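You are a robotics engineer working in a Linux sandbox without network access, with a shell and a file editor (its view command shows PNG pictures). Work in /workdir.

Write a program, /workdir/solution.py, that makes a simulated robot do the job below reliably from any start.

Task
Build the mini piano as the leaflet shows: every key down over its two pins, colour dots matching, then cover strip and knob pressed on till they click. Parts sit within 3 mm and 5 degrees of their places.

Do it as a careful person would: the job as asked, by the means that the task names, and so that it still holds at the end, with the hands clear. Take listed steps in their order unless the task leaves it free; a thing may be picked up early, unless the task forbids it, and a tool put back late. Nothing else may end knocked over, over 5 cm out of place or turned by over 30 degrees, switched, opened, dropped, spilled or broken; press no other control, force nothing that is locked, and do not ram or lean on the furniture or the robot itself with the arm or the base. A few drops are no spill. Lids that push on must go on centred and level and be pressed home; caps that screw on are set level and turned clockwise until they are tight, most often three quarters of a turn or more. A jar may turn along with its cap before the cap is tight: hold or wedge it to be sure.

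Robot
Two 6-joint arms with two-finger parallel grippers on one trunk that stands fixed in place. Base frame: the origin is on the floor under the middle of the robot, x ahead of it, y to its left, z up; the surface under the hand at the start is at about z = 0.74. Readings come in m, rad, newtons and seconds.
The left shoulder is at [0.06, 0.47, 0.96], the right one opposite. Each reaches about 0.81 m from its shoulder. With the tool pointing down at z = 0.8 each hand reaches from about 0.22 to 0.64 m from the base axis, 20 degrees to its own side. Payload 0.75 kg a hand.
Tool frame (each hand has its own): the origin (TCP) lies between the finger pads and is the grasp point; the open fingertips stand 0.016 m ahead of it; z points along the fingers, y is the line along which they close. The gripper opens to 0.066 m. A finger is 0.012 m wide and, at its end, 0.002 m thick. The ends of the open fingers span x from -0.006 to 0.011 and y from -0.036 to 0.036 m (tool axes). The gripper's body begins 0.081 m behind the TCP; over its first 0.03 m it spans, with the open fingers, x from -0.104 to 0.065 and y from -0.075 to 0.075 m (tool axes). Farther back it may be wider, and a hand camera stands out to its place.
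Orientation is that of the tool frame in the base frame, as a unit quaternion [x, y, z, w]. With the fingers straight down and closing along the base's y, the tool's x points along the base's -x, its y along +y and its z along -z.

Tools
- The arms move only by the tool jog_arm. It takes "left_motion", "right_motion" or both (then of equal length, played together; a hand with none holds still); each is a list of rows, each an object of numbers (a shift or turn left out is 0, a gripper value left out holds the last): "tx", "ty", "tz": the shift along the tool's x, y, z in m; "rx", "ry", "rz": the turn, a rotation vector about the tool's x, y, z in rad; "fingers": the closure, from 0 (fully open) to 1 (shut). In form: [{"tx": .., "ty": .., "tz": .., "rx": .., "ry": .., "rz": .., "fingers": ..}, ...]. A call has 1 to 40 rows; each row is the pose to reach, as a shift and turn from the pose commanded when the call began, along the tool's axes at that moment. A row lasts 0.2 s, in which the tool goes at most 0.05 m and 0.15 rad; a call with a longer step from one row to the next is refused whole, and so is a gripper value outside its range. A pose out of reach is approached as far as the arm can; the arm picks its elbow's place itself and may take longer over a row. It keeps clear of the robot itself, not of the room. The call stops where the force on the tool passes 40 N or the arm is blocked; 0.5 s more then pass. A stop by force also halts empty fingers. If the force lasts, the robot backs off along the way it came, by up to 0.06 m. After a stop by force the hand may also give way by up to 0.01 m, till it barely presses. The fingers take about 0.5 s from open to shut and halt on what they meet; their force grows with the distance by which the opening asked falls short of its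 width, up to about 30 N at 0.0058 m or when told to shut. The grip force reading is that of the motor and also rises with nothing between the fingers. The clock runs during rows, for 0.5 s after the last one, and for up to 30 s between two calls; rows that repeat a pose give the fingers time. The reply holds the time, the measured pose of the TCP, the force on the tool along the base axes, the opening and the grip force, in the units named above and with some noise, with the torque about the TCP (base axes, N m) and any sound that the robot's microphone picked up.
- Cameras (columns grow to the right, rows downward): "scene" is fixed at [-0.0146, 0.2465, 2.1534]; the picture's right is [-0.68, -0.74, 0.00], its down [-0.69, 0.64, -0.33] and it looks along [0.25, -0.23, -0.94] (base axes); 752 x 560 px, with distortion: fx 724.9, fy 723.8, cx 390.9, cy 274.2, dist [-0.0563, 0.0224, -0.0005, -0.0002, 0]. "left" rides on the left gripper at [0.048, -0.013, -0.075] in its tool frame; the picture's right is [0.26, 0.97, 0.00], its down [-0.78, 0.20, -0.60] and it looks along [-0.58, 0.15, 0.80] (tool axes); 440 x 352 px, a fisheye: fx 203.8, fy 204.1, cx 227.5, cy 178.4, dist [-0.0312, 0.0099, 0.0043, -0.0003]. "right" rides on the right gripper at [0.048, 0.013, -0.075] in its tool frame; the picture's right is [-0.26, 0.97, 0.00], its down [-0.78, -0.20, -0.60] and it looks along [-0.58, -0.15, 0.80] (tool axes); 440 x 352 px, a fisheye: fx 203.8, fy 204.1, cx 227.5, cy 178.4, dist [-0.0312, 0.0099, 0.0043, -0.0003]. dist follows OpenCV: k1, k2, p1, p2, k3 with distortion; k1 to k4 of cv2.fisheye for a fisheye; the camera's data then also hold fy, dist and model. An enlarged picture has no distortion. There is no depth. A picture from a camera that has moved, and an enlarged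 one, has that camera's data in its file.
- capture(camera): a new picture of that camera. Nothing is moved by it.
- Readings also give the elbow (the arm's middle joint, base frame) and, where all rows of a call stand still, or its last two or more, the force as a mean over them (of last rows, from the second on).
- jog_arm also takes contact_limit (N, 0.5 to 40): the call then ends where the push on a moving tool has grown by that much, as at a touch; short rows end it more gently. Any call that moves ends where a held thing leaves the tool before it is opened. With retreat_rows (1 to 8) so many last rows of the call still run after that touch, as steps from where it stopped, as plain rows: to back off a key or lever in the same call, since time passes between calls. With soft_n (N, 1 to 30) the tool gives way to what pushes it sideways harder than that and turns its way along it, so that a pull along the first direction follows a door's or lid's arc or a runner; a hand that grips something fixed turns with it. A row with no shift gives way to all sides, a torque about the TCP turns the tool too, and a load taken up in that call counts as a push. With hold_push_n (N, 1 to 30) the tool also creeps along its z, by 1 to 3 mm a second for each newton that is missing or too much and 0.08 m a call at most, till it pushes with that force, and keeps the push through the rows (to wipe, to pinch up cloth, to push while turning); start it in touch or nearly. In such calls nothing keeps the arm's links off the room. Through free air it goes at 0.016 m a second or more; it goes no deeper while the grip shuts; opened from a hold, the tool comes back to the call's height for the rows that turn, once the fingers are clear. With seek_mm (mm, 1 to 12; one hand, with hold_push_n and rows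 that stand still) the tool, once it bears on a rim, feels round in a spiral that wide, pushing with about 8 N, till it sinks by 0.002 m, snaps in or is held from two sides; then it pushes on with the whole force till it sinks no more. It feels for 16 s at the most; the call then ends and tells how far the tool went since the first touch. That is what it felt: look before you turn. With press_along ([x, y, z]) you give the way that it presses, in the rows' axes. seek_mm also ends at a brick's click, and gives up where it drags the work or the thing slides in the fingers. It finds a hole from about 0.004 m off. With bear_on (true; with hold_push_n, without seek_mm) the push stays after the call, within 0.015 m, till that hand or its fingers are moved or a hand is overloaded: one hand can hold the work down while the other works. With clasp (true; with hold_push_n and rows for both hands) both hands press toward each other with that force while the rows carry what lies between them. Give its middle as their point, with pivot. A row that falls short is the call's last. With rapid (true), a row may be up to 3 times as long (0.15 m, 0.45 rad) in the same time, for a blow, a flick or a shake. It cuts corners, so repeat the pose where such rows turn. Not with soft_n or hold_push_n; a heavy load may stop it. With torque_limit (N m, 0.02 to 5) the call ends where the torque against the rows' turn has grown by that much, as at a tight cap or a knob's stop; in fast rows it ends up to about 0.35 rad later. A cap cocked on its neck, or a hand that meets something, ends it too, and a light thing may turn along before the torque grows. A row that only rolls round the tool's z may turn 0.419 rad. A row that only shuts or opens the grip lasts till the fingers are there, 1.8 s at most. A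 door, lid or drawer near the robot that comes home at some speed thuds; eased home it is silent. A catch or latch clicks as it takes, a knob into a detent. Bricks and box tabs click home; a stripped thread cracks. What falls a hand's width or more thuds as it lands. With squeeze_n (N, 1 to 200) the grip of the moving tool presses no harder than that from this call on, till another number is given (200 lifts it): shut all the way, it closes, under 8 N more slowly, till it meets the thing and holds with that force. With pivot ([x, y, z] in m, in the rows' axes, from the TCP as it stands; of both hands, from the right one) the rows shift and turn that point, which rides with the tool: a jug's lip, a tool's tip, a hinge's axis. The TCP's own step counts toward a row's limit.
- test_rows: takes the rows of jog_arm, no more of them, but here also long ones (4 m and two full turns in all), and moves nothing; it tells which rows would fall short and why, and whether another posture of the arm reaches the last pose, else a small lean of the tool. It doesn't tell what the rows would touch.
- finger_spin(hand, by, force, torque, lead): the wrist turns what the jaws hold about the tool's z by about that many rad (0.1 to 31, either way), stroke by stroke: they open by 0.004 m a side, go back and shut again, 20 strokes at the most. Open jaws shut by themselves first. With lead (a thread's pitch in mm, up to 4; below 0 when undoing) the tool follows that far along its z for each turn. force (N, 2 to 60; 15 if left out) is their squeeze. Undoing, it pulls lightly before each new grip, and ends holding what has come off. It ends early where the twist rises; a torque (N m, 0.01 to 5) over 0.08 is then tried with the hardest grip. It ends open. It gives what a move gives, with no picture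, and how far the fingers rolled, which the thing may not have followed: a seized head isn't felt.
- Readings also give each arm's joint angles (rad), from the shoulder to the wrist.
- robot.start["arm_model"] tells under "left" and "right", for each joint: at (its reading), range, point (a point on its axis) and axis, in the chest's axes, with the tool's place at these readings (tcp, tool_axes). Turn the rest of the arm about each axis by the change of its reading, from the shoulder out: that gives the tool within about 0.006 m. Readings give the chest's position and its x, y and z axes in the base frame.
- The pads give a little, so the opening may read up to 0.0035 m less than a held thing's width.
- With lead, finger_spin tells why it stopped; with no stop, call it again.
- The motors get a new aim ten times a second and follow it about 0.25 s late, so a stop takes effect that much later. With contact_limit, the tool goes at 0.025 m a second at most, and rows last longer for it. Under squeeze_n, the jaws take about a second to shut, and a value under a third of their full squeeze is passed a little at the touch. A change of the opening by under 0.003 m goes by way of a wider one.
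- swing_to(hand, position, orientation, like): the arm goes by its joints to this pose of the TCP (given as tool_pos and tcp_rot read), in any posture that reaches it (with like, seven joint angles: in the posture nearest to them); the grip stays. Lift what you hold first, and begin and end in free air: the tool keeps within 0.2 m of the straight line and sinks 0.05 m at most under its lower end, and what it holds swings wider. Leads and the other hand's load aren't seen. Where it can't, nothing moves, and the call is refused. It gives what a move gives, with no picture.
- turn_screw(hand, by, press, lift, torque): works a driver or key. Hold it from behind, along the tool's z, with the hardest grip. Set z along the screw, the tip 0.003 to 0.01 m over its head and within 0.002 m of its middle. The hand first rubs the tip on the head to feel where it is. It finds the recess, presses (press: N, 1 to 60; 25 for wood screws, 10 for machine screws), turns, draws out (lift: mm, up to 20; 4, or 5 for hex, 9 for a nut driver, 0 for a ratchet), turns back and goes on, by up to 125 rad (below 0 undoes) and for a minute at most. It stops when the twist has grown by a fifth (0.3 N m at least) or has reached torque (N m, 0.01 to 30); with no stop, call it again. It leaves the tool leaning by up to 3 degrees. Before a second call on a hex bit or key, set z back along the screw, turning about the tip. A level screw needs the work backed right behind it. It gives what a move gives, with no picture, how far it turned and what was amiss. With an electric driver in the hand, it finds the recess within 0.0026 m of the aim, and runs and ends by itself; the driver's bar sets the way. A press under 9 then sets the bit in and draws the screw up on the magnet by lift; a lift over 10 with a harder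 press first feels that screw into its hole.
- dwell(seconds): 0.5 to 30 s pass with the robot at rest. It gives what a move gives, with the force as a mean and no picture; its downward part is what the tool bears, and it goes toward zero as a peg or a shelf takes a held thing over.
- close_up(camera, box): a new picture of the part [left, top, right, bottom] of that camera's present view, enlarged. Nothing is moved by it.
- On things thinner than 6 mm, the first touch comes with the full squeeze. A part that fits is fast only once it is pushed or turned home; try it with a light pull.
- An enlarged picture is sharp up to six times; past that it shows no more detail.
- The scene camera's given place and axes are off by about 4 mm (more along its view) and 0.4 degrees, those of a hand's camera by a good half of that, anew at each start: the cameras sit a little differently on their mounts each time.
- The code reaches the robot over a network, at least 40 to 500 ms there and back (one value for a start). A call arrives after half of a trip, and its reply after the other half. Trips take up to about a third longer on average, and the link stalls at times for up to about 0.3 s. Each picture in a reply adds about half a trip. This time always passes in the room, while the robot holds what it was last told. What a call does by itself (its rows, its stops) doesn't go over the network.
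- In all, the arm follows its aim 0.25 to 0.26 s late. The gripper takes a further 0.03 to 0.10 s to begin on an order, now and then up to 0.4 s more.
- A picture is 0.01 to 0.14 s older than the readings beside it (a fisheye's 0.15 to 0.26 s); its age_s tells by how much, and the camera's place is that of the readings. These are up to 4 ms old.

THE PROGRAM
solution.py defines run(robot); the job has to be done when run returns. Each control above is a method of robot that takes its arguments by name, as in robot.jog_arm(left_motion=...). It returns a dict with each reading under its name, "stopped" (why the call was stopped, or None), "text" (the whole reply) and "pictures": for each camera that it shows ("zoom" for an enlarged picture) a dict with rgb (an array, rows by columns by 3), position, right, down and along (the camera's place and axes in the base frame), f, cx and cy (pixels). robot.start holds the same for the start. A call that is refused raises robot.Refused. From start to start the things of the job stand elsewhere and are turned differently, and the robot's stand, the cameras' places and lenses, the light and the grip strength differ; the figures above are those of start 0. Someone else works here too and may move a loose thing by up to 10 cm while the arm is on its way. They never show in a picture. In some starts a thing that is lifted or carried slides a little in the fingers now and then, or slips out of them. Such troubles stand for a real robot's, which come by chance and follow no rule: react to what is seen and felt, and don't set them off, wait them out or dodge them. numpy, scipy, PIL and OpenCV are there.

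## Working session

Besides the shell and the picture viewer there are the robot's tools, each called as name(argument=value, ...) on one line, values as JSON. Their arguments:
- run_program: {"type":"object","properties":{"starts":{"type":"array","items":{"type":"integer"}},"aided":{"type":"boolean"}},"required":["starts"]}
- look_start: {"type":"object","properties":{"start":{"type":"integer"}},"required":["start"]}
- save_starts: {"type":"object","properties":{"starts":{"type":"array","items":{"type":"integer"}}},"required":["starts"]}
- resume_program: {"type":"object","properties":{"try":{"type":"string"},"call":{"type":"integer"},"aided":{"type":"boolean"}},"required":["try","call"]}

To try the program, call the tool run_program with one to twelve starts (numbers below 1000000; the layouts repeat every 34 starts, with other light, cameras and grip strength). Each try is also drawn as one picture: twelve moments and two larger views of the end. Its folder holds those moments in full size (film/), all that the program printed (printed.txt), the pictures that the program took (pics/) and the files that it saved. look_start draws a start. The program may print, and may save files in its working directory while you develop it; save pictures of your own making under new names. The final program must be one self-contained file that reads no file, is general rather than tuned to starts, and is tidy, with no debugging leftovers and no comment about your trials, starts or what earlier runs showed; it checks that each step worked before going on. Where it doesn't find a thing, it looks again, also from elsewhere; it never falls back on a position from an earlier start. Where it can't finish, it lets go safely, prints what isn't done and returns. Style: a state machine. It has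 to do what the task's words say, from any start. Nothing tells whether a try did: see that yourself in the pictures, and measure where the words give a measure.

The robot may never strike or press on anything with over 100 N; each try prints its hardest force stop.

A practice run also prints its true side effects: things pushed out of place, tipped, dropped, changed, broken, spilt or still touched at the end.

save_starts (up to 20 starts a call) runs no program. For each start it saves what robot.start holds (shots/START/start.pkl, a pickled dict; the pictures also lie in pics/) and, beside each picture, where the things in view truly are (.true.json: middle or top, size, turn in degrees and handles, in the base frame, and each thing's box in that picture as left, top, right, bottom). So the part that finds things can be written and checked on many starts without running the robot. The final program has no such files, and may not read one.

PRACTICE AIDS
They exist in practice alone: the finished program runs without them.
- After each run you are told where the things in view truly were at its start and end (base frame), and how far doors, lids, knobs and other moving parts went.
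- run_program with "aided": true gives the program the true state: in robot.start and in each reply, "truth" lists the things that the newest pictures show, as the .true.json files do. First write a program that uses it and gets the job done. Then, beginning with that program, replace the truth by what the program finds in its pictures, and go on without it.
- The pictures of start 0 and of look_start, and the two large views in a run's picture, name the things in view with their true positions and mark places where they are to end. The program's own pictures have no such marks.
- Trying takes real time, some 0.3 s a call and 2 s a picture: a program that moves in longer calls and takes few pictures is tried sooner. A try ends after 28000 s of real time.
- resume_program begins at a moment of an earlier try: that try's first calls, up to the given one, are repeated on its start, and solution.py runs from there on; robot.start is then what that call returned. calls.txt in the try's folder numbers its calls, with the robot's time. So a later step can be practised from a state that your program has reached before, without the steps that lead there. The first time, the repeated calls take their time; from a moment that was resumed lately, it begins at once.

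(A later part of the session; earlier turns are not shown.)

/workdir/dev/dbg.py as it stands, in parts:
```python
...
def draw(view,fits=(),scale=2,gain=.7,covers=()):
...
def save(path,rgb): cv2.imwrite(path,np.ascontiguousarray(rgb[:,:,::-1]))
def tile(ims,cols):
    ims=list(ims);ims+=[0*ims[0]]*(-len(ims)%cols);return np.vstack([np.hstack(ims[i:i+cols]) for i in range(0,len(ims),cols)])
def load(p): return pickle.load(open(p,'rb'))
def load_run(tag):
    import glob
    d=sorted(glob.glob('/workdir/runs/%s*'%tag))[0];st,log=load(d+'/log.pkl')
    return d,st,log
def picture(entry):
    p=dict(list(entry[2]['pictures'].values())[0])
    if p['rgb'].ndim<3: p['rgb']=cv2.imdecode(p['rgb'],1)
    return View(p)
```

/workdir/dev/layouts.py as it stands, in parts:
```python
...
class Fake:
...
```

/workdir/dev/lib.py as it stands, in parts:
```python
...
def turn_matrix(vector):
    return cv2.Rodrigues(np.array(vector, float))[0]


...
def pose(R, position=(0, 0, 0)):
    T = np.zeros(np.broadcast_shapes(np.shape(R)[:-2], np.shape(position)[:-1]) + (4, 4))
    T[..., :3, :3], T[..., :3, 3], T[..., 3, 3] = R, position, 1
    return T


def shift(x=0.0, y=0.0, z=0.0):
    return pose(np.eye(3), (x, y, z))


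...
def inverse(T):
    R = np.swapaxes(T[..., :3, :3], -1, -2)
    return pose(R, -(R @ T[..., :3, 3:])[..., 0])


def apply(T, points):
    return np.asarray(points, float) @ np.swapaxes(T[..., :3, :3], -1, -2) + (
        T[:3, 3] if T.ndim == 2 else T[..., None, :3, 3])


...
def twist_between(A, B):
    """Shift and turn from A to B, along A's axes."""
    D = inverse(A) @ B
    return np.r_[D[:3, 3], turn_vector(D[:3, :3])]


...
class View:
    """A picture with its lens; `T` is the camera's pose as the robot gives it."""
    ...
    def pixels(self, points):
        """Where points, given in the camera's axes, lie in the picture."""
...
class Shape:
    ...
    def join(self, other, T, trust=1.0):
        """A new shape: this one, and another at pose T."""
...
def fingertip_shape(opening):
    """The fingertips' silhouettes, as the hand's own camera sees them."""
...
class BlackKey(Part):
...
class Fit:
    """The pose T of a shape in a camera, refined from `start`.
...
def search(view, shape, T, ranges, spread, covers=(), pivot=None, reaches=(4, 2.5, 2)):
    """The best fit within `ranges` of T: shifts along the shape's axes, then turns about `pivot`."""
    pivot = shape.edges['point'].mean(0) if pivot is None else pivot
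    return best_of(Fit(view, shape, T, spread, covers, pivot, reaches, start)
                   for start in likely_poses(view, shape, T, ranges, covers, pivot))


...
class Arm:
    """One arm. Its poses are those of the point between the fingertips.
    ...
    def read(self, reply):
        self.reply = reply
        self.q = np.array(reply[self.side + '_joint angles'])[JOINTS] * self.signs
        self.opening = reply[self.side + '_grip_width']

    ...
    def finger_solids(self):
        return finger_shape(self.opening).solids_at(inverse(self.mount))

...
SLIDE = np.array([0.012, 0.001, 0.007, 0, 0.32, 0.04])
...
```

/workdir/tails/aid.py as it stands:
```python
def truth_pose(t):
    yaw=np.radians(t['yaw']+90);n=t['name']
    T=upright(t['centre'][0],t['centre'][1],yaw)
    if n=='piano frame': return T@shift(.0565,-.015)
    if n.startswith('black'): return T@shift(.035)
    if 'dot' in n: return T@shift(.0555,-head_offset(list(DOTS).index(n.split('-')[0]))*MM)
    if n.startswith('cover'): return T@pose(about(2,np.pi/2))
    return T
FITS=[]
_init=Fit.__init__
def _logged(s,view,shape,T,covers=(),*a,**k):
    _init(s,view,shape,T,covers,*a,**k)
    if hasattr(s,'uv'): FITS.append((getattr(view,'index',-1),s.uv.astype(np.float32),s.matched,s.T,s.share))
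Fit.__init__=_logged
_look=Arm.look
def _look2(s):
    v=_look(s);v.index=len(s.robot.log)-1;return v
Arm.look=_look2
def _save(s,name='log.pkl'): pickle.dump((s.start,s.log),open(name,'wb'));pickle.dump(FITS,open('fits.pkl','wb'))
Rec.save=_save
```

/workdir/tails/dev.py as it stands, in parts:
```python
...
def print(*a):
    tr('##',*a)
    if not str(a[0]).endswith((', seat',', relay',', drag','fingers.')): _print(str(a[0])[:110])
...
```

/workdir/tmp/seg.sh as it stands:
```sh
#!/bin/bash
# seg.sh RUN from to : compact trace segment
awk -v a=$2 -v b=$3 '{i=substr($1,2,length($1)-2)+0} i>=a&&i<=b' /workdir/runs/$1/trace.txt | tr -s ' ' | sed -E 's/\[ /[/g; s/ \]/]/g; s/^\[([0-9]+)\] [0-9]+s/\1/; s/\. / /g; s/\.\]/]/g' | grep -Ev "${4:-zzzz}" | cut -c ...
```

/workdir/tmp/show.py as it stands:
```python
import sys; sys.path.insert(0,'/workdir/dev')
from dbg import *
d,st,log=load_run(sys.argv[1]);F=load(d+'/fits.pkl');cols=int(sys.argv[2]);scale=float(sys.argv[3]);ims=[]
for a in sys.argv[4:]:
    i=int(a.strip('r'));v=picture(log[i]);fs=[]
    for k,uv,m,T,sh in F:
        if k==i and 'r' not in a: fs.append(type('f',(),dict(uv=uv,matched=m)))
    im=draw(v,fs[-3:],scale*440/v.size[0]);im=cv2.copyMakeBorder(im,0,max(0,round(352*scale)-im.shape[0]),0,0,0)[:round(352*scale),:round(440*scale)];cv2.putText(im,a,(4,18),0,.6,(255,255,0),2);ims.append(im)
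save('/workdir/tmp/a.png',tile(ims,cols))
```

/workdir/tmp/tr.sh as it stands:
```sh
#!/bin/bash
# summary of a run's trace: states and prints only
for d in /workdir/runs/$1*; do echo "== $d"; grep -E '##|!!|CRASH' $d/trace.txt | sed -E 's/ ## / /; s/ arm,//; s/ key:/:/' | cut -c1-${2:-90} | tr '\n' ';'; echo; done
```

View /workdir/tmp/b.png

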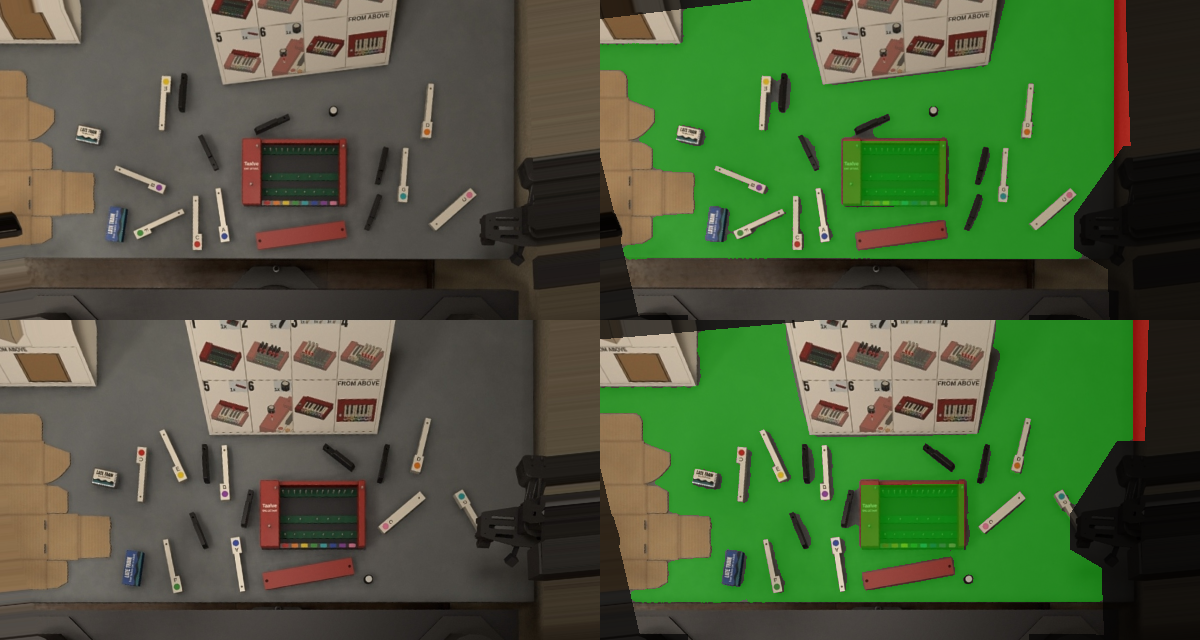

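```bash
cd /workdir && cat > tmp/t1.py <<'EOF'
import sys; sys.path.insert(0,'/workdir/dev')
from layouts import *
d,st,log=load_run('020_start37');F=load(d+'/fits.pkl');R=Fake(st);A=Arm(R,'left');A.read(log[210][2])
P=BlackKey(1);ims=[]
T0=[f for f in F if f[0]==211][0][3]
for i in (211,215):
    v=picture(log[i]);cov=A.finger_solids();tip=inverse(A.mount@T0)[:3,3];fs=[]
    for roll in (-.3,-.15,0,.15,.3):
      for pitch in (-.4,0,.4):
        T=T0@shift(*tip)@pose(turn_matrix((roll,pitch,0)))@shift(*-tip)
        fs.append(search(v,P.shape,T,SLIDE,[.01,.003,.006,.1,.2,.1],cov,tip))
    fs.sort(key=lambda f:-f.merit)
    for f in fs[:3]: h=inverse(A.mount@f.T);print(i,'%.2f/%d'%(f.share,f.count),h[:3,3]*1e3,'y',h[:3,1]*10,'z',h[:3,2]*10)
    ims+=[draw(v,fs[:1],4)[380:1050,760:1200],draw(v,[],4,.45)[380:1050,760:1200]]
h=inverse(A.mount@T0);print('first',h[:3,3]*1e3,h[:3,1]*10,h[:3,2]*10)
save('/workdir/tmp/a.png',tile(ims,4))
EOF
OMP_NUM_THREADS=1 python3 tmp/t1.py
```

```text
211 0.72/65 [-62.1  -0.9   8.8] y [-0.5 10.  -0.4] z [ 4.7 -0.1 -8.8]
211 0.71/38 [-58.5  -0.2   6.9] y [-0.2 10.  -0.4] z [ 5.7 -0.2 -8.2]
211 0.45/87 [-64.2  -2.5  10.3] y [ 0.2 10.   0.3] z [ 3.2  0.2 -9.5]
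215 0.80/41 [-60.1  -1.8   9.3] y [ 0.4 10.  -0.3] z [ 6.1 -0.5 -7.9]
215 0.63/67 [-60.6  -1.8  14. ] y [ 0.1 10.  -0.1] z [ 5.  -0.2 -8.6]
215 0.67/54 [-59.5  -0.8   7.4] y [-0.1 10.  -0.4] z [ 5.4 -0.3 -8.4]
first [-57.8  -0.8  12.7] [-0.   9.9 -1. ] [ 6.3 -0.8 -7.7]
```

View /workdir/tmp/a.png

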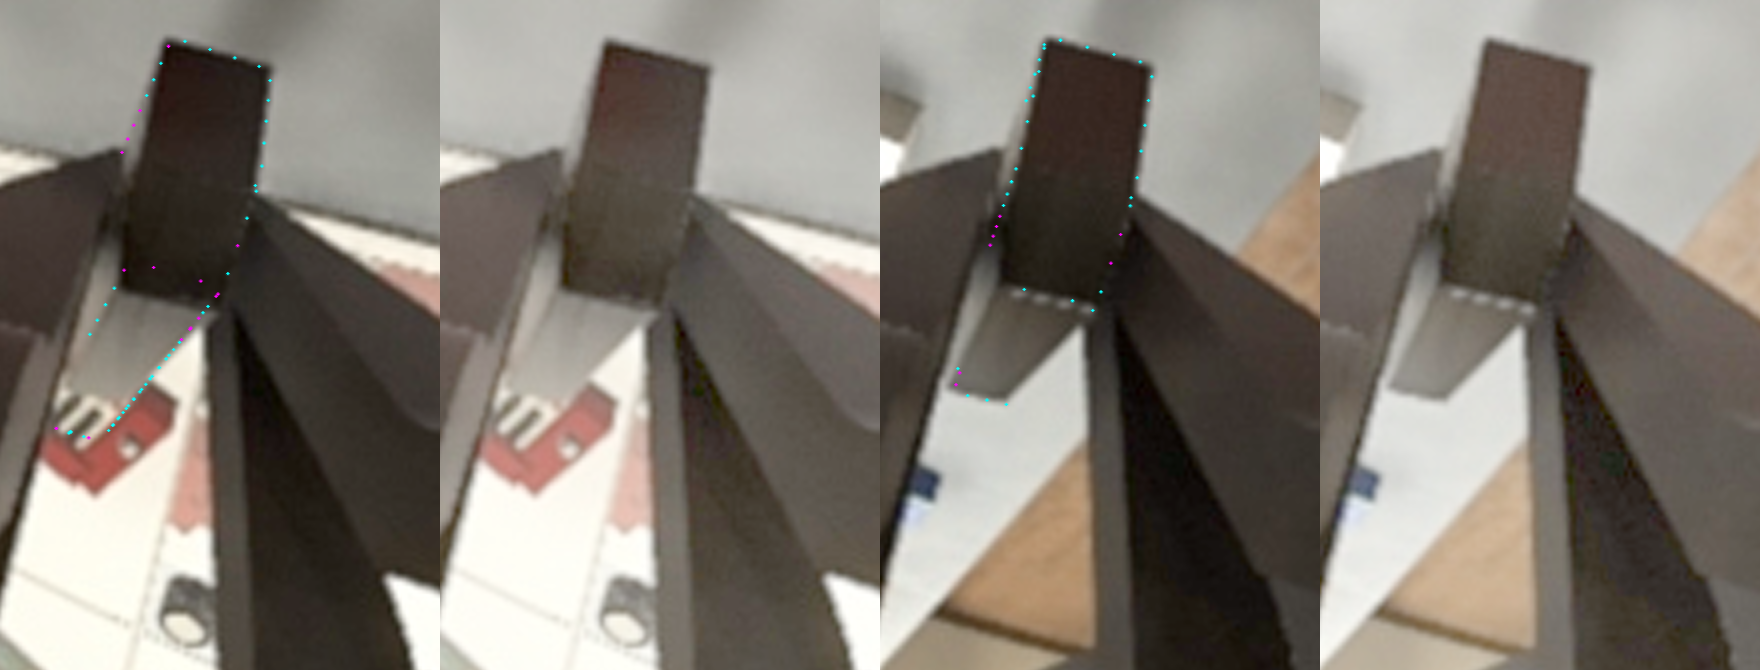

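```bash
cd /workdir && bash tmp/tr.sh 020_start44 60; grep -n "yellow key: " runs/020_start44/trace.txt | head -3
```

```text
== /workdir/runs/020_start44
[29] 68s black: left seat;[66] 159s black: right seat;[75] 177s The black key has slid in the fingers.;[90] 207s black: right seat;[110] 256s The black key has slid in the fingers.;[116] 266s black: left relay;[144] 319s black: right seat;[173] 380s black: left relay;[176] 396s black: left relay;[181] 415s black: left relay;[183] 428s black: left relay;[185] 436s black: left relay;[196] 456s Trouble in grasp: the black key is not to be seen;[200] 468s Trouble in set_down: the black key is not to be s;[203] 473s The black key has slid in the fingers.;[209] 484s black: right seat;[212] 496s black: right seat;[238] 543s red: left seat;[268] 601s orange: right seat;[304] 669s yellow: left seat;[367] 782s Trouble in lower: the yellow key does not go over;[379] 812s yellow: right seat;[440] 918s Trouble in lower: the yellow key does not go over;[449] 938s yellow: right seat;[488] 1003s The yellow key has slid in the fingers.;[510] 1033s Trouble in lower: the yellow key does not go ove;[520] 1059s yellow: right seat;[580] 1160s Trouble in lower: the yellow key does not go ove;[589] 1181s yellow: right seat;[639] 1267s The yellow key has slid in the fingers.;[645] 1277s The yellow key has slid in the fingers.;[651] 1287s Trouble in lower: the yellow key does not go ove;[661] 1310s yellow: right seat;[663] 1318s yellow: right seat;[708] 1393s teal: right seat;[732] 1446s blue: right seat;[788] 1542s The blue key has slid in the fingers.;[794] 1552s The blue key has slid in the fingers.;[798] 1559s Trouble in lower: the blue key does not go over ;[808] 1581s blue: right seat;[868] 1677s Trouble in lower: the blue key does not go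 over ;[878] 1703s blue: right seat;[931] 1796s The blue key has slid in the fingers.;[937] 1806s Trouble in lower: the blue key does not go over ;[946] 1827s blue: right seat;[1006] 1928s Trouble in lower: the blue key does not go over;[1017] 1956s blue: right seat;[1030] 1984s The blue key has slid in the fingers.;[1032] 1987s The blue key has slid in the fingers.;[1038] 1996s The blue key has slid in the fingers.;[1046] 2009s The blue key has slid in the fingers.;[1050] 2015s The blue key has slid in the fingers.;[1068] 2040s pink: right seat;[1127] 2136s Trouble in lower: the pink key does not go over;[1133] 2154s Not fitted: green key, purple key, pink key, co;
350:[304] 669s ## yellow key: left arm, seat
442:[379] 812s ## yellow key: right arm, seat
536:[449] 938s ## yellow key: right arm, seat
```

```bash
cd /workdir && bash tmp/seg.sh 020_start44 379 440 'meas|load|frame|rival' | head -40;echo; bash tmp/seg.sh 020_start44 808 868 'meas|load|frame|rival' | head -36
```

```text
379 sight 1.00/107 [-0.5 -1.2 -0.4 -0.2 -0.2 -18.3] tip [2.8 4 64]
379 -> choose
379 ## yellow key: right arm, seat
379 -> approach cost 0.1 grip [-94 4.7 9.6] z [1.2 0 -9.9] x -1.0 src [286.3 -133.3] goal [466.7 -59.2]
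382 sight 0.99/107 [5.8 3.5 2.1 -0.1 1.7 7.5] tip [-6.5 -3.1 59]
382 cal 0.99 [5.8 3.5 2.1 -0.1 1.7 7.5] -> [5.5 3.4 1.9 0 2.1 7.2]
382 -> grasp
384 sight 0.97/107 [-0.3 0.7 0.3 -0.2 3.4 -1.8] tip [-1.8 -1 17]
386 sight 0.95/107 [-0.2 -0.4 -0.2 -0.3 2.4 0.2] tip [0.3 1 -1.3]
389 -> line_up
392 ERR [-10.7 1.4 58.1 -10.8 0.6 57.6]
392 -> lower
394 ERR [-0.4 0.9 33.1 -0.4 0.9 32.8]
396 ERR [-0.6 0.1 31.1 -0.6 0 31]
398 ERR [-0.1 -0.7 18.3 -0.1 -0.3 17.9]
400 ERR [0.5 0.3 16.3 0.5 1.1 16]
402 ERR [0.6 0.4 15.9 0.7 1.8 15.8]
404 ERR [0.7 0.4 15.7 0.7 1.5 15.7]
406 ERR [0.8 0.5 15.7 0.9 2.4 15.5]
408 ERR [0.4 -0.6 17.9 0.4 -1.1 17.9]
410 ERR [0.3 0.6 17.7 0.3 0.6 17.9]
412 ERR [0.5 0.5 16.7 0.5 1.7 16.2]
414 ERR [0.5 0.6 16.3 0.5 1.6 16]
416 ERR [0.6 0.6 15.9 0.7 1.7 15.9]
418 ERR [0.6 0.6 15.6 0.7 1.3 15.8]
420 ERR [-0.4 -0.5 16.4 -0.4 -1.5 17.3]
422 ERR [-0.4 -0.2 16.6 -0.4 -0.4 17.6]
424 ERR [0.6 0.4 15 0.6 1.3 15.9]
426 ERR [0.6 0.4 15.1 0.7 1.6 15.9]
428 ERR [0.6 0.5 15 0.6 1.1 15.9]
430 ERR [0.6 0.6 15 0.7 1.5 15.8]
432 ERR [0 0.6 19.2 0 0.6 20.3]
434 ERR [0.3 0.1 15.5 0.3 1.1 16.2]
436 ERR [0.4 0.4 15.7 0.5 1.6 16.1]
438 ERR [0.5 0.6 15.6 0.6 1.6 16]
440 ERR [0.6 0.8 15.4 0.6 1.6 15.9]
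440 ## Trouble in lower: the yellow key does not go over its pins

808 sight 1.00/109 [1.2 0.1 0.4 -0.2 2.7 5.7] tip [-3.3 2.9 59.2]
808 -> choose
808 ## blue key: right arm, seat
808 -> approach cost 0.1 grip [-94 1.7 9.6] z [-1.2 -0 -9.9] x 1.0 src [291.8 -206.7] goal [474.8 -128.6]
810 sight 1.00/87 [-10.2 5.6 2.2 0.1 -0.9 -3.3] tip [9.2 -5.2 58.5]
810 cal 1.00 [-10.2 5.6 2.2 0.1 -0.9 -3.3] -> [-9.6 5.5 2.1 -0 -0.7 -3.4]
810 -> grasp
812 sight 1.00/79 [-0.8 0.1 0.1 -0 -1.6 -0.8] tip [0.3 -1.5 20.2]
814 sight 0.87/77 [0.1 -0.5 -0.7 -0.5 -1 -1] tip [-0.5 -0.2 0.8]
817 -> line_up
820 ERR [9.1 -6.7 59.5 9.1 -5.4 58.9]
820 -> lower
822 ERR [1.1 0.2 29.8 1.1 0.1 31.2]
824 ERR [0.4 0.3 29.8 0.4 0.4 31.2]
826 ERR [-0.2 -0.6 18.7 -0.2 -0.6 17.7]
828 ERR [0 -0 14.4 0 0.1 12.9]
830 ERR [0.4 0.1 14.5 0.4 0.6 12.7]
832 ERR [0.2 0.2 12.3 0.2 0.5 12.8]
834 ERR [0.3 0.2 12.2 0.3 0.7 12.6]
836 ERR [0.1 0.4 16.9 0.1 0 17.1]
838 ERR [-0.2 0.1 12.5 -0.2 -0 12.7]
840 ERR [0.1 0.1 12.7 0.1 0.5 12.6]
842 ERR [0.3 0.1 12.7 0.3 0.5 12.5]
844 ERR [0.4 0.1 12.7 0.4 0.5 12.6]
846 ERR [0 0.3 17.8 0 0.4 17.6]
848 ERR [0.5 0.2 16.6 0.5 1.3 15.7]
850 ERR [0.4 0.2 16 0.4 1.1 15.1]
852 ERR [0.1 -0 15.9 0.2 1.1 14.8]
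854 ERR [0.3 0.6 15.6 0.3 0.9 14.6]
856 ERR [0 -0.4 17.9 0 -0.7 16.5]
858 ERR [0.1 -0 16.1 0.1 1.1 14.6]
860 ERR [0.1 0.3 16.1 0.1 1.2 14.6]
862 ERR [0.1 0.4 16.1 0.2 1.2 14.4]
864 ERR [0 0.5 16.2 0.1 1.3 14.3]
866 ERR [0.2 0.3 17.3 0.2 -0 15.4]
868 ERR [0 0 14.6 0 -0 12.6]
```

```bash
cd /workdir && grep -E "tips" runs/020_start44/trace.txt; bash tmp/seg.sh 020_start44 826 834 'meas' ; bash tmp/seg.sh 020_start44 1080 1127 'meas|load|frame|rival' | head -16; cat tmp/zoom.py; python3 tmp/show.py 020_start44 2 2 404 834 860r 1101r
```

```text
[22] 40s  tips True [ 3.1 -2.4 -6.8 -0.1  0.1  0. ]
[58] 128s  tips True [ 2.6  0.9 -4.9  0.1  0.1 -0. ]
826 load 0.93/71 [0.1 0.1 0.1 0.1 -0.1 0.6] at [-94.4 -0.9 10.6] w 22.2
826 frame 0.79/517 [-0.4 0.9 -0.1 -0.8 0.9 4.5]
826 ERR [-0.2 -0.6 18.7 -0.2 -0.6 17.7]
828 load 0.97/71 [-0 0.1 -0 -0.1 0.2 0.7] at [-94.4 -0.9 10.6] w 22.2
828 frame 0.76/503 [-0.1 -0.2 -0.4 1.5 2.4 -1.8]
828 ERR [0 -0 14.4 0 0.1 12.9]
830 load 0.96/71 [-0 0 -0 0 -0 0.2] at [-94.4 -0.9 10.6] w 22.1
830 frame 0.78/504 [0.7 0.2 0.6 -1.9 -0.7 1.6]
830 ERR [0.4 0.1 14.5 0.4 0.6 12.7]
832 load 0.97/70 [0 0 -0 -0.1 0.2 -0.2] at [-94.4 -0.9 10.6] w 21.9
832 frame 0.79/508 [0.3 -0.9 -0.1 1.3 -1.5 -1.9]
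832 ERR [0.2 0.2 12.3 0.2 0.5 12.8]
834 load 0.97/70 [0 -0 0 0.1 -0.1 -0.4] at [-94.4 -0.9 10.6] w 21.9
834 frame 0.80/508 [-0.5 0.8 0.2 -1 -0.6 1.3]
834 ERR [0.3 0.2 12.2 0.3 0.7 12.6]
1081 ERR [1.7 0.8 30.6 1.7 0.8 31.2]
1083 ERR [-0.4 0.1 30 -0.4 0.3 31.7]
1085 ERR [-0.1 0 24.3 -0.1 0.5 25.8]
1087 ERR [-0.1 1.2 19.3 -0 1.8 20.5]
1089 ERR [-0.6 1.3 19.8 -0.6 1.5 20.6]
1091 ERR [-0.5 1.3 19.8 -0.5 1.6 20.3]
1093 ERR [-0.2 0.5 30.2 -0.2 0.6 30.5]
1095 ERR [0.3 0.7 22.1 0.3 0.9 22.3]
1097 ERR [0.5 1.1 21.7 0.5 0.8 21.5]
1099 ERR [-0.2 1.7 20.9 -0.2 1.6 20.8]
1101 ERR [-0.3 1.3 19.9 -0.3 1.5 20]
1103 ERR [0.1 -0.1 29.8 0.1 0.1 30.3]
1105 ERR [-1.3 0.7 20.7 -1.3 0.8 21.9]
1107 ERR [0.5 1.2 20.6 0.6 1.2 20.9]
1109 ERR [0.1 1 20.6 0.1 1.2 20.8]
1111 ERR [-0 1.6 20.3 -0 1.3 20.4]
import sys; sys.path.insert(0,'/workdir/dev')
from dbg import *
d,st,log=load_run(sys.argv[1]);F=load(d+'/fits.pkl');x0,y0,x1,y1=map(int,sys.argv[2].split(','));sc=float(sys.argv[3]);ims=[]
for a in sys.argv[4:]:
    i=int(a.strip('r'));v=picture(log[i]);fs=[type('f',(),dict(uv=uv,matched=m)) for k,uv,m,T,sh in F if k==i and 'r' not in a]
    im=draw(v,fs[:1],sc,.6)[int(y0*sc):int(y1*sc),int(x0*sc):int(x1*sc)].copy();cv2.putText(im,a,(4,18),0,.6,(255,255,0),2);ims.append(im)
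save('/workdir/tmp/a.png',tile(ims,len(ims)))
```

View /workdir/tmp/a.png

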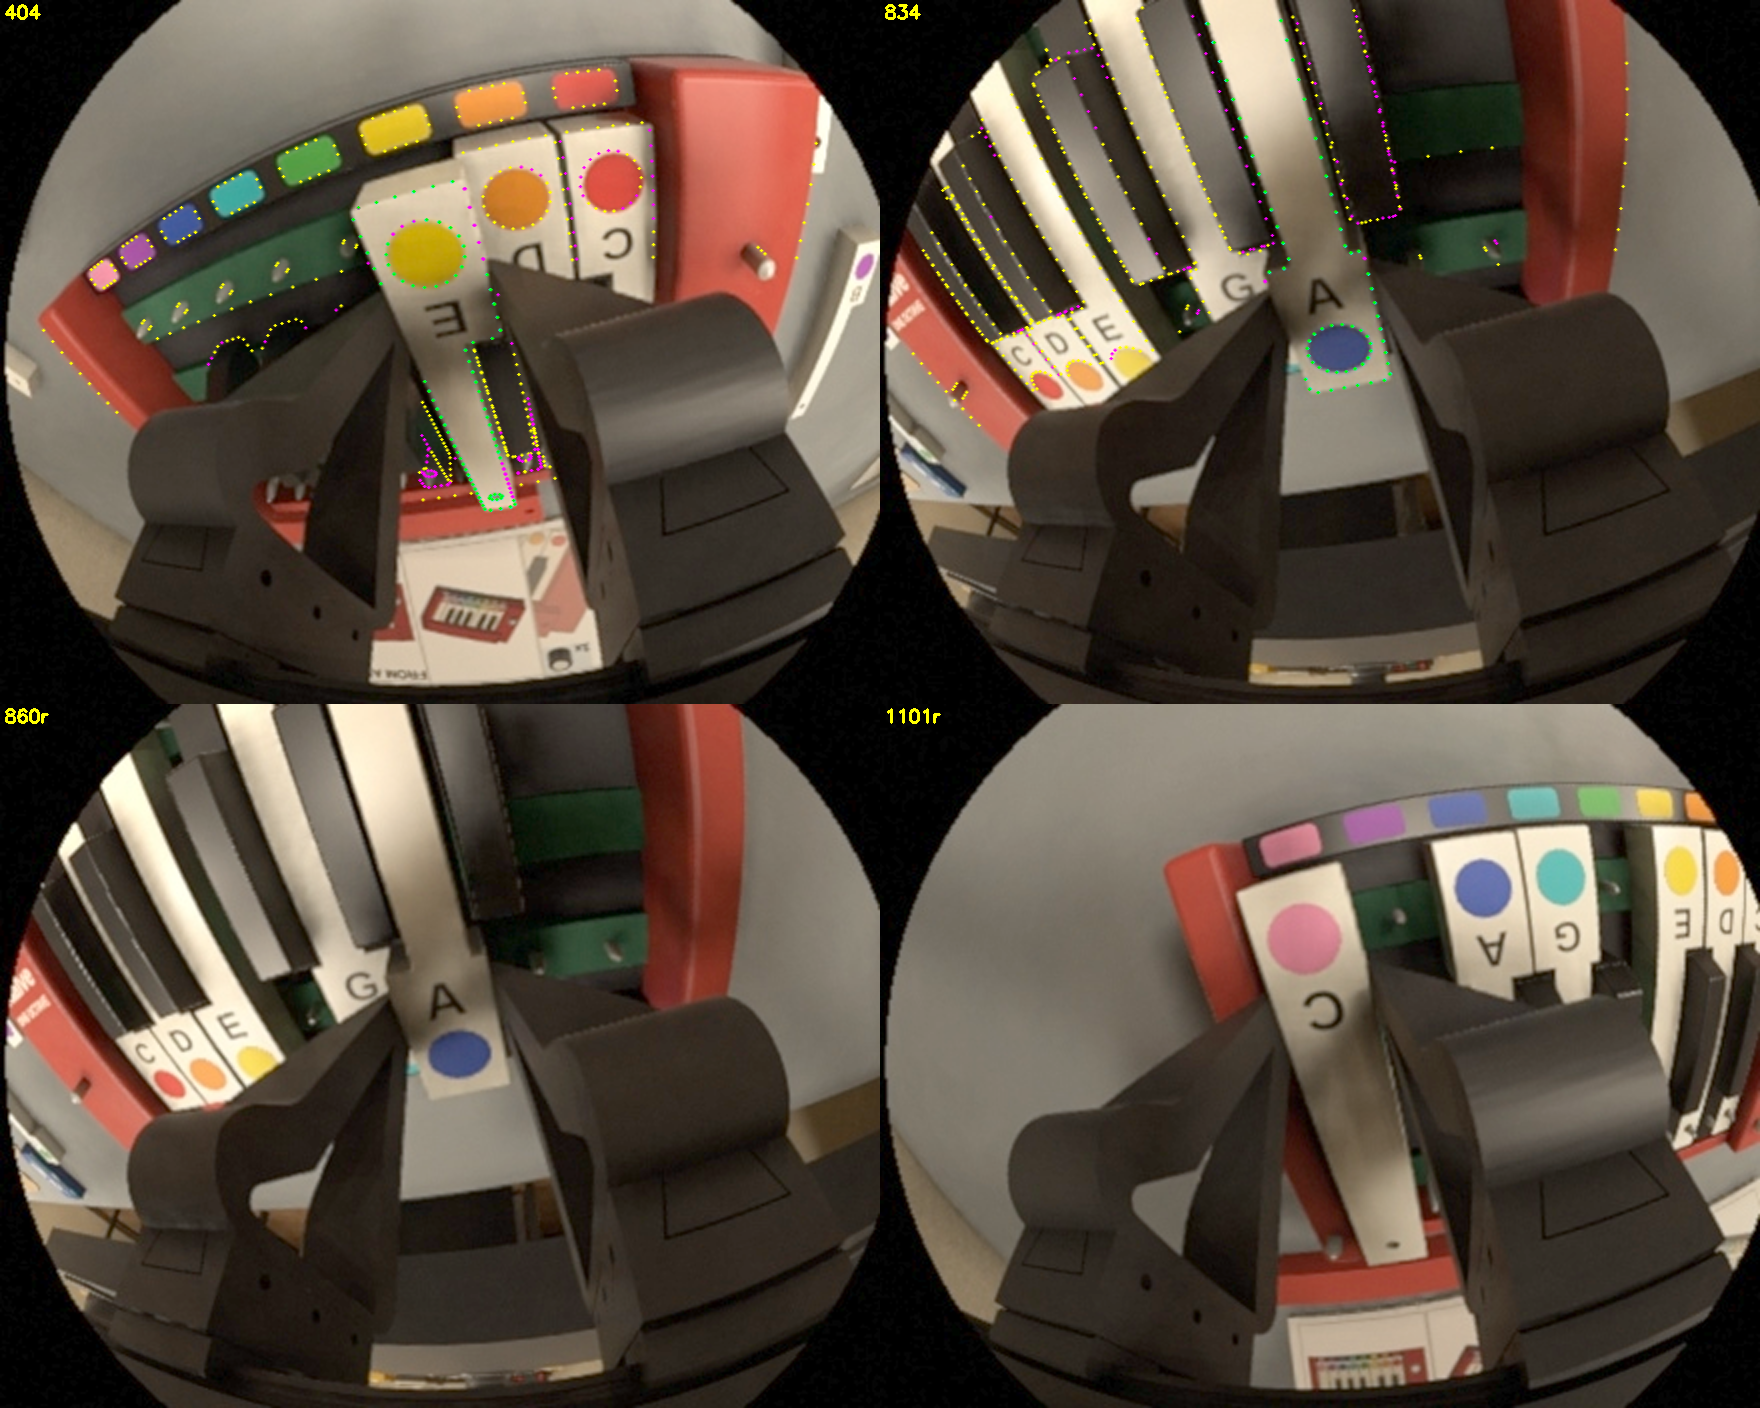

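```bash
cd /workdir && grep -E " tips " runs/019*/trace.txt runs/020*/trace.txt | tr -s ' ' | sed 's/runs.//; s/.trace.txt//' | cut -c1-90
```

```text
019_start0:[36] 48s tips True [-0.8 0.3 -0.6 -0.1 0.3 -0.2]
019_start0:[413] 829s tips True [ 0.5 -2.5 -1.9 -0.4 0. 1. ]
019_start10:[22] 30s tips True [ 0.4 -0.2 2.2 -0.7 0.2 1.6]
019_start10:[84] 159s tips True [ 2.6 -0.8 -1.9 -0.1 -0.1 0.2]
019_start22:[37] 44s tips True [ 0.4 -2.5 -2.8 0.6 0.1 -0.6]
019_start22:[97] 169s tips True [ 2. -1.7 0.3 -0.3 0. 0.4]
019_start28:[41] 70s tips True [-0.6 -1.3 -1.2 0.1 0.1 -0.3]
019_start28:[57] 134s tips True [ 2. 0.5 -0.4 0.7 0.1 -1.3]
019_start4:[37] 55s tips True [-0.2 2. -0.2 1.1 0.2 -2.1]
019_start4:[104] 226s tips True [ 1.7 -0.4 -3.5 -0.3 0.2 0.6]
019_start7:[38] 44s tips True [ 0.6 -1. -2.2 -0.2 -0.1 0.3]
019_start7:[72] 122s tips True [ 0.7 0.8 0.3 0.6 0.1 -1.5]
020_start34:[55] 56s tips True [ 2.4 1.3 2. -0.3 0.2 0.4]
020_start34:[266] 445s tips True [-2.3 1. 2.3 0.9 0. -1.6]
020_start37:[34] 44s tips True [ 1.8 2.2 -2.3 -0.1 0.2 -0.4]
020_start37:[97] 183s tips True [ 1.6 0.9 -1.2 0.1 -0.2 0.2]
020_start41:[35] 51s tips True [ 0.2 -1.2 -2. 2. 0.4 -3.3]
020_start44:[22] 40s tips True [ 3.1 -2.4 -6.8 -0.1 0.1 0. ]
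020_start44:[58] 128s tips True [ 2.6 0.9 -4.9 0.1 0.1 -0. ]
020_start51:[22] 37s tips True [ 0.2 0.2 -2.5 -0.2 0.2 0.7]
020_start51:[72] 140s tips True [-0.6 0.6 1.1 -0.2 0.4 0.1]
020_start56:[31] 40s tips True [ 2.7 0.3 -3.4 -0.3 -0. 0.8]
020_start56:[97] 170s tips True [ 2.6 2.8 -0.2 -0.5 0.2 0.6]
020_start58:[45] 52s tips True [ 0.5 0.7 -1.5 1.4 0.2 -2.6]
020_start58:[57] 98s tips True [-2.4 2.7 0.6 -0.3 0.1 0.5]
020_start62:[29] 41s tips True [ 1.7 0.5 -2.8 0.3 0.1 -1.1]
020_start62:[95] 177s tips True [ 2.1 1. 0.9 -0.8 0.2 2.1]
```

```bash
cd /workdir && cat > tmp/t2.py <<'EOF'
import sys; sys.path.insert(0,'/workdir/dev')
from layouts import *
ims=[]
for tag,i,side in (('020_start44',58,'right'),('020_start44',22,'left'),('020_start34',55,'right')):
    d,st,log=load_run(tag);R=Fake(st);A=Arm(R,side);A.read(log[i-1][2]);v=picture(log[i])
    f=Fit(v, fingertip_shape(A.opening), inverse(A.mount), [0.004] * 3 + [0.002] * 3,reaches=(9, 6, 4, 2.5, 2))
    print(A.opening,f.share,twist_between(inverse(A.mount),f.T)*1e3,v.f,v.centre,v.dist,A.mount[:3,3]*1e3)
    g=type('f',(),dict(uv=v.pixels(apply(inverse(A.mount),fingertip_shape(A.opening).edges['point'])),matched=np.ones(200)))
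    ims.append(draw(v,[f,g],4,.6)[440:900,400:1500])
save('/workdir/tmp/a.png',tile(ims,1))
EOF
OMP_NUM_THREADS=1 python3 tmp/t2.py
```

```text
0.0661 0.5 [ 2.6  0.9 -4.8  0.1  0.1 -0. ] [203.8 204.1] [227.  177.9] [-0.  0.  0. -0.] [ 45.2  12.3 -91.4]
0.066 0.5543478260869565 [ 3.1 -2.4 -6.8 -0.   0.1  0. ] [203.8 204.1] [227.  177.9] [-0.  0.  0. -0.] [ 45.4 -13.  -91.4]
0.066 0.8369565217391305 [ 2.4  1.3  2.  -0.3  0.2  0.4] [203.8 204.1] [227.  177.9] [-0.  0.  0. -0.] [ 46.   13.  -91.2]
```

View /workdir/tmp/a.png

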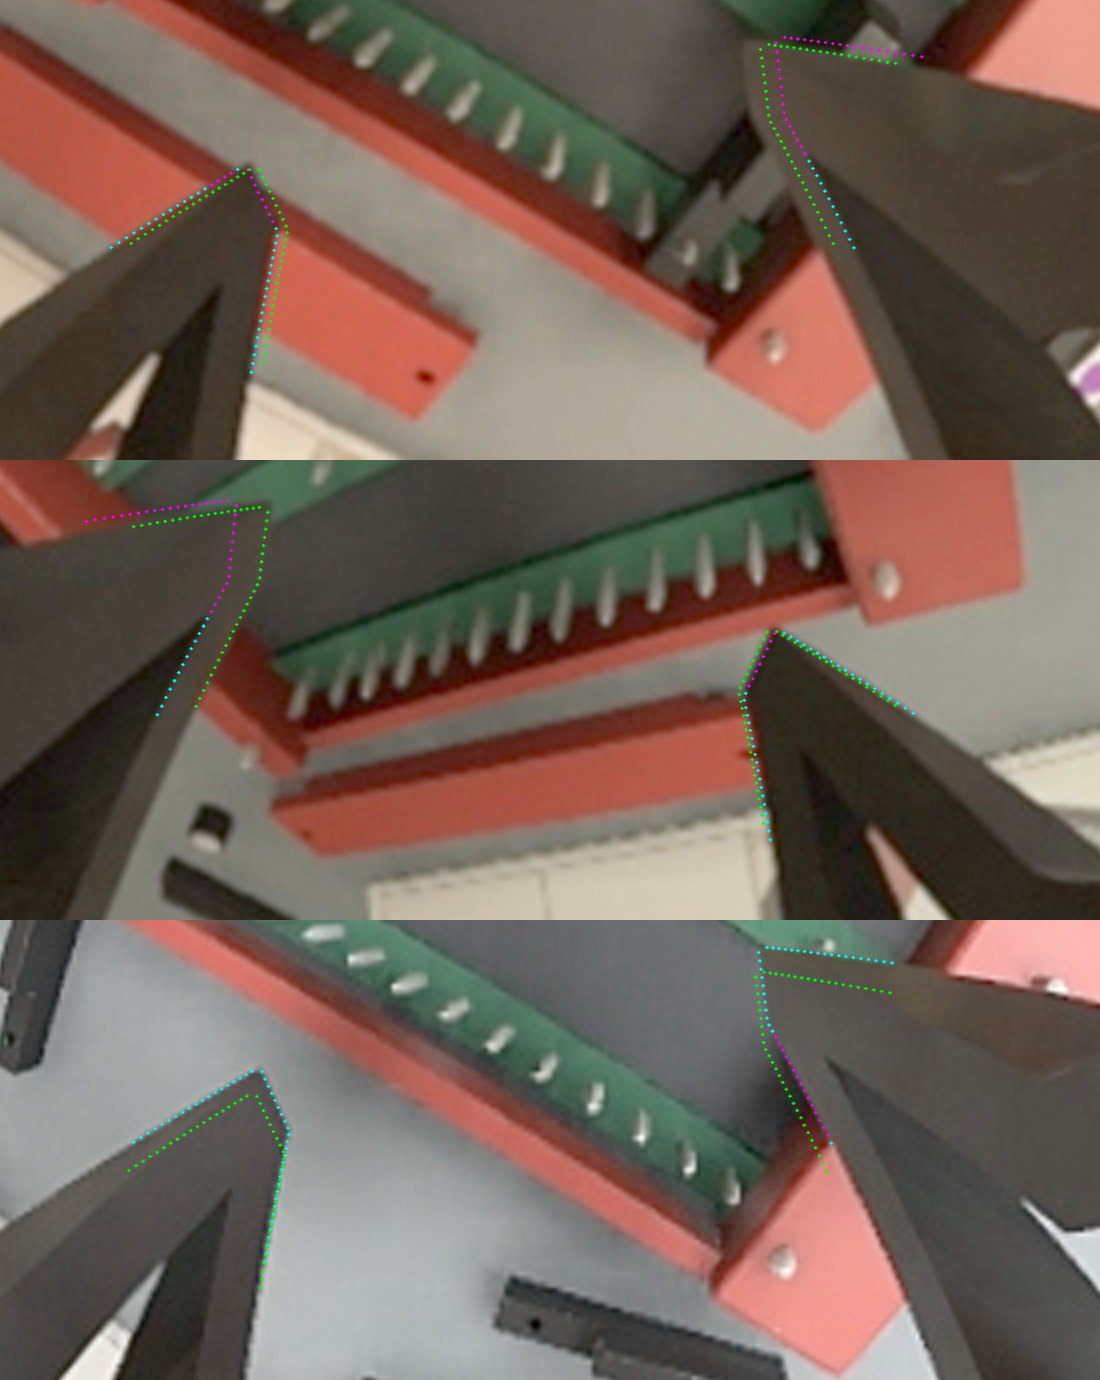

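```bash
cd /workdir && cat > tmp/t2.py <<'EOF'
import sys,re,glob; sys.path.insert(0,'/workdir/dev')
from layouts import *
ims=[]
for d in sorted(glob.glob('/workdir/runs/0[12][90]_*')):
    if not d.split('/')[-1].startswith(('019','020')): continue
    st,log=load(d+'/log.pkl');L=open(d+'/trace.txt').read()
    for i in map(int,re.findall(r'\[(\d+)\] \S+ +tips True',L)):
        side=log[i][1]['camera'];A=Arm(Fake(st),side);A.read(log[i-1][2])
        idx=[j for j in range(i,i+12) if log[j][0]=='capture' and log[j][1]['camera']==side][:4]
        V=[picture(log[j]) for j in idx];p=dict(log[i][2]['pictures'][side]);out=[]
        for rgb in (V[0].rgb,np.mean([v.rgb for v in V],0),np.max([v.rgb for v in V],0)):
            v=View({**p,'rgb':rgb})
            f=search(v,fingertip_shape(A.opening),inverse(A.mount),[.005,.005,.007,0,0,0],[.004]*3+[.002]*3,reaches=(3,2,2))
            out.append('%.2f %s'%(f.share,twist_between(inverse(A.mount),f.T)[:3]*1e3))
        print(d[-11:],side[0],' | '.join(out))
EOF
OMP_NUM_THREADS=1 python3 tmp/t2.py | tr -s ' '
```

```text
/019_start0 r 0.85 [-0.8 0.3 -0.6] | 0.96 [-0.7 0.4 -0.8] | 0.98 [-0.7 0.3 -0.5]
/019_start0 l 0.92 [ 0.5 -2.5 -1.9] | 1.00 [ 0.5 -2.5 -1.9] | 0.99 [ 0.5 -2.5 -1.8]
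019_start10 l 0.83 [ 0.4 -0.2 2.2] | 1.00 [ 0.4 -0.2 2.2] | 1.00 [ 0.4 -0.2 2.3]
019_start10 r 0.54 [ 5.2 1.9 -8.3] | 0.87 [ 2.6 -0.8 -1.9] | 0.88 [ 2.6 -0.9 -1.5]
019_start22 l 0.89 [ 0.4 -2.5 -2.7] | 0.97 [ 0.4 -2.5 -2.9] | 0.95 [ 0.4 -2.4 -2.5]
019_start22 r 0.79 [ 1.9 -1.7 0.2] | 0.83 [ 1.9 -1.7 0.3] | 0.88 [ 2. -1.7 0.6]
019_start28 l 0.53 [-0.6 -1.3 -1.2] | 0.87 [-0.5 -1.3 -1.3] | 0.88 [-0.5 -1.2 -1.1]
019_start28 r 0.75 [ 2.1 0.5 -0.4] | 0.74 [ 2. 0.5 -0.5] | 0.85 [ 2. 0.4 -0.3]
/019_start4 r 0.83 [-0.2 2. -0.2] | 0.98 [-0.2 2. -0.2] | 0.98 [-0.3 1.9 -0. ]
/019_start4 l 0.78 [ 1.7 -0.4 -3.5] | 0.91 [ 1.8 -0.5 -3.7] | 1.00 [ 1.7 -0.4 -3.4]
/019_start7 l 0.65 [ 0.6 -1. -2.2] | 0.92 [ 0.6 -1. -2. ] | 0.98 [ 0.5 -0.9 -1.8]
/019_start7 r 0.73 [0.7 0.8 0.3] | 0.91 [0.7 0.8 0.2] | 0.97 [0.6 0.7 0.5]
020_start34 r 0.84 [2.4 1.3 2. ] | 0.86 [2.4 1.3 1.8] | 0.89 [2.4 1.3 2. ]
020_start34 l 0.78 [-2.4 1. 2.3] | 0.99 [-2.2 1. 2. ] | 0.99 [-2.3 1. 2.1]
020_start37 r 0.86 [ 1.8 2.2 -2.3] | 1.00 [ 1.8 2.3 -2.5] | 0.97 [ 1.9 2.2 -2.2]
020_start37 l 0.67 [ 1.6 0.8 -1.2] | 0.90 [ 1.6 0.8 -1.4] | 0.96 [ 1.6 0.9 -0.9]
020_start41 r 0.74 [ 0.2 -1.2 -2. ] | 0.91 [ 0.1 -1.2 -2. ] | 0.95 [ 0.2 -1.2 -1.8]
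020_start44 l 0.68 [ 0.6 0.3 -0.2] | 0.93 [0.5 0.4 0.1] | 0.96 [0.4 0.5 0.3]
020_start44 r 0.52 [ 2.6 0.9 -4.8] | 0.74 [-0.1 -1.8 1.9] | 0.87 [-0.2 -1.9 2.2]
020_start51 l 0.73 [ 0.2 0.2 -2.5] | 0.90 [ 0.2 0.3 -2.3] | 0.95 [ 0.1 0.3 -2.1]
020_start51 r 0.82 [-0.6 0.7 1.1] | 0.91 [-0.6 0.6 1. ] | 0.93 [-0.6 0.6 1.1]
020_start56 l 0.87 [ 2.7 0.3 -3.4] | 0.95 [ 2.6 0.3 -3.5] | 0.98 [ 2.6 0.4 -3. ]
020_start56 r 0.65 [ 2.6 2.8 -0.2] | 0.75 [ 2.6 2.8 -0.3] | 0.88 [2.5 2.8 0. ]
020_start58 r 0.75 [ 0.5 0.7 -1.4] | 0.90 [ 0.6 0.7 -1.8] | 0.93 [ 0.6 0.6 -1.6]
020_start58 l 0.75 [-2.4 2.7 0.6] | 0.99 [-2.4 2.7 0.5] | 1.00 [-2.5 2.8 0.8]
020_start62 r 0.76 [ 1.7 0.5 -2.8] | 0.92 [ 1.6 0.4 -3. ] | 0.96 [ 1.6 0.3 -2.7]
020_start62 l 0.72 [2.1 1. 0.9] | 0.79 [2.1 0.9 0.5] | 0.88 [2.1 0.9 0.8]
```

```bash
cd /workdir && grep -h '!!' runs/020_start58/trace.txt | cut -c1-220; for r in 56 58 62 34; do grep -n Trouble runs/020_start$r/trace.txt | cut -c1-70; done; bash tmp/seg.sh 020_start44 173 212 'meas|frame' | cut -c1-110
```

```text
[254] 484s !! ["left hand out of reach, approached as far as the arm can: row 5 (row 5: the arm would meet the robot's body; short by 0.006 m and 0.0 rad)"]
[642] 1191s !! ['heard: snap']
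[670] 1240s !! ['heard: snap']
520:[442] 816s ## Trouble in grasp: the purple key is not under the ha
266:[254] 484s ## Trouble in grasp: the left arm was stopped: out of r
476:[415] 784s ## Trouble in lower: the teal key does not go over its 
597:[503] 934s ## Trouble in lower: the blue key is not to be seen in 
602:[553] 971s ## Trouble in grasp: the right arm was stopped: stopped
604:[557] 977s ## Trouble in set_down: the cover strip is not in the f
173 rival 9:9 0.84:0.84 [-1.4 -0.4 2.2 2.9 35.6 -2.3]
173 -> choose
173 ## black key: left arm, relay
173 -> approach cost 3.6 grip [-45 0 6.6] z [-1.2 -0 -9.9] x 1.0 src [490.4 109.2] goal [282.9 -29.8]
176 sight 0.78/156 [13 15.3 -2.1 -0.5 -0 -26.5] tip [-11.5 -16.2 63.6]
176 -> choose
176 ## black key: left arm, relay
176 -> approach cost 6.2 grip [-45 0 12.2] z [1.2 4 -9.1] x -1.0 src [503 124.8] goal [282.9 -47.8]
178 sight 0.35/157 [-1.3 7 -3.8 0.1 0.1 6.5] tip [0.5 -6.9 60.6]
178 unfound ['black key']
178 -> survey
181 unfound []
181 -> choose
181 ## black key: left arm, relay
181 -> approach cost 3.6 grip [-45 0 6.6] z [-1.2 -0 -9.9] x 1.0 src [490.4 109.2] goal [282.9 -29.8]
183 sight 0.75/154 [11.5 15.6 -2.5 -0.3 0 -27.4] tip [-11.9 -16.3 63]
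183 -> choose
183 ## black key: left arm, relay
183 -> approach cost 6.2 grip [-45 0 12.2] z [1.2 4 -9.1] x -1.0 src [501.4 125.1] goal [282.9 -47.8]
185 sight 0.74/153 [-10 -9.9 -0.3 -0.2 0.1 20.2] tip [9.4 10.2 58.2]
185 -> choose
185 ## black key: left arm, relay
185 -> approach cost 4.5 grip [-74 0 8.9] z [5.2 0 -8.5] x -1.0 src [491.5 115.3] goal [264.9 -29.8]
187 sight 0.76/155 [2.3 -1.7 -0.7 0.2 -0 1.1] tip [-1.6 1.2 62.4]
187 cal 0.76 [2.3 -1.7 -0.7 0.2 -0 1.1] -> [2 -1.5 -0.8 0.5 0.5 0.9]
187 -> grasp
189 sight 0.86/150 [0.3 -0.1 0.4 -0.3 0 0.7] tip [0.5 -1.4 29.9]
191 sight 0.81/69 [0.4 -1.4 0.7 -0.6 0.3 -5.5] tip [0.2 -1 1.6]
193 sight 0.88/67 [-0.2 0.2 0.1 0 -0.1 -1.3] tip [0.8 -0.8 1]
196 rival 3:3 0.47:0.31 [-2.9 -0.9 7.7 0 -65.4 2.3]
196 ## Trouble in grasp: the black key is not to be seen in the fingers
197 -> set_down
200 rival 13:5 0.44:0.25 [-3.6 1 6.7 -0.4 -44.9 3.5]
200 ## Trouble in set_down: the black key is not to be seen in the fingers
201 -> set_down
203 rival 16:3 0.54:0.22 [-4.1 0.9 6.5 -0.4 -37.6 0.8]
203 ## The black key has slid in the fingers.
203 load 0.54/37 [-4 0.9 6.6 -0.3 -37.7 0.8] at [-69 -0.8 5.9] w 11.9
208 -> check_spot
209 sight 0.92/154 [1.8 1.6 -1.4 0.2 0.3 -8.6] tip [2.8 -4.6 64]
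209 -> choose
209 ## black key: right arm, seat
209 -> approach cost 0.1 grip [-45 0 9.6] z [-1.2 -0 -9.9] x 1.0 src [268.3 -35.7] goal [471.1 -94.6]
212 sight 0.83/146 [-13.5 6.1 3.5 -0.8 0.2 -1] tip [14.1 -5.2 59.2]
212 -> choose
212 ## black key: right arm, seat
212 -> approach cost 0.1 grip [-45 0 9.6] z [-1.2 -0 -9.9] x 1.0 src [277.9 -24.5] goal [471.1 -94.6]
```

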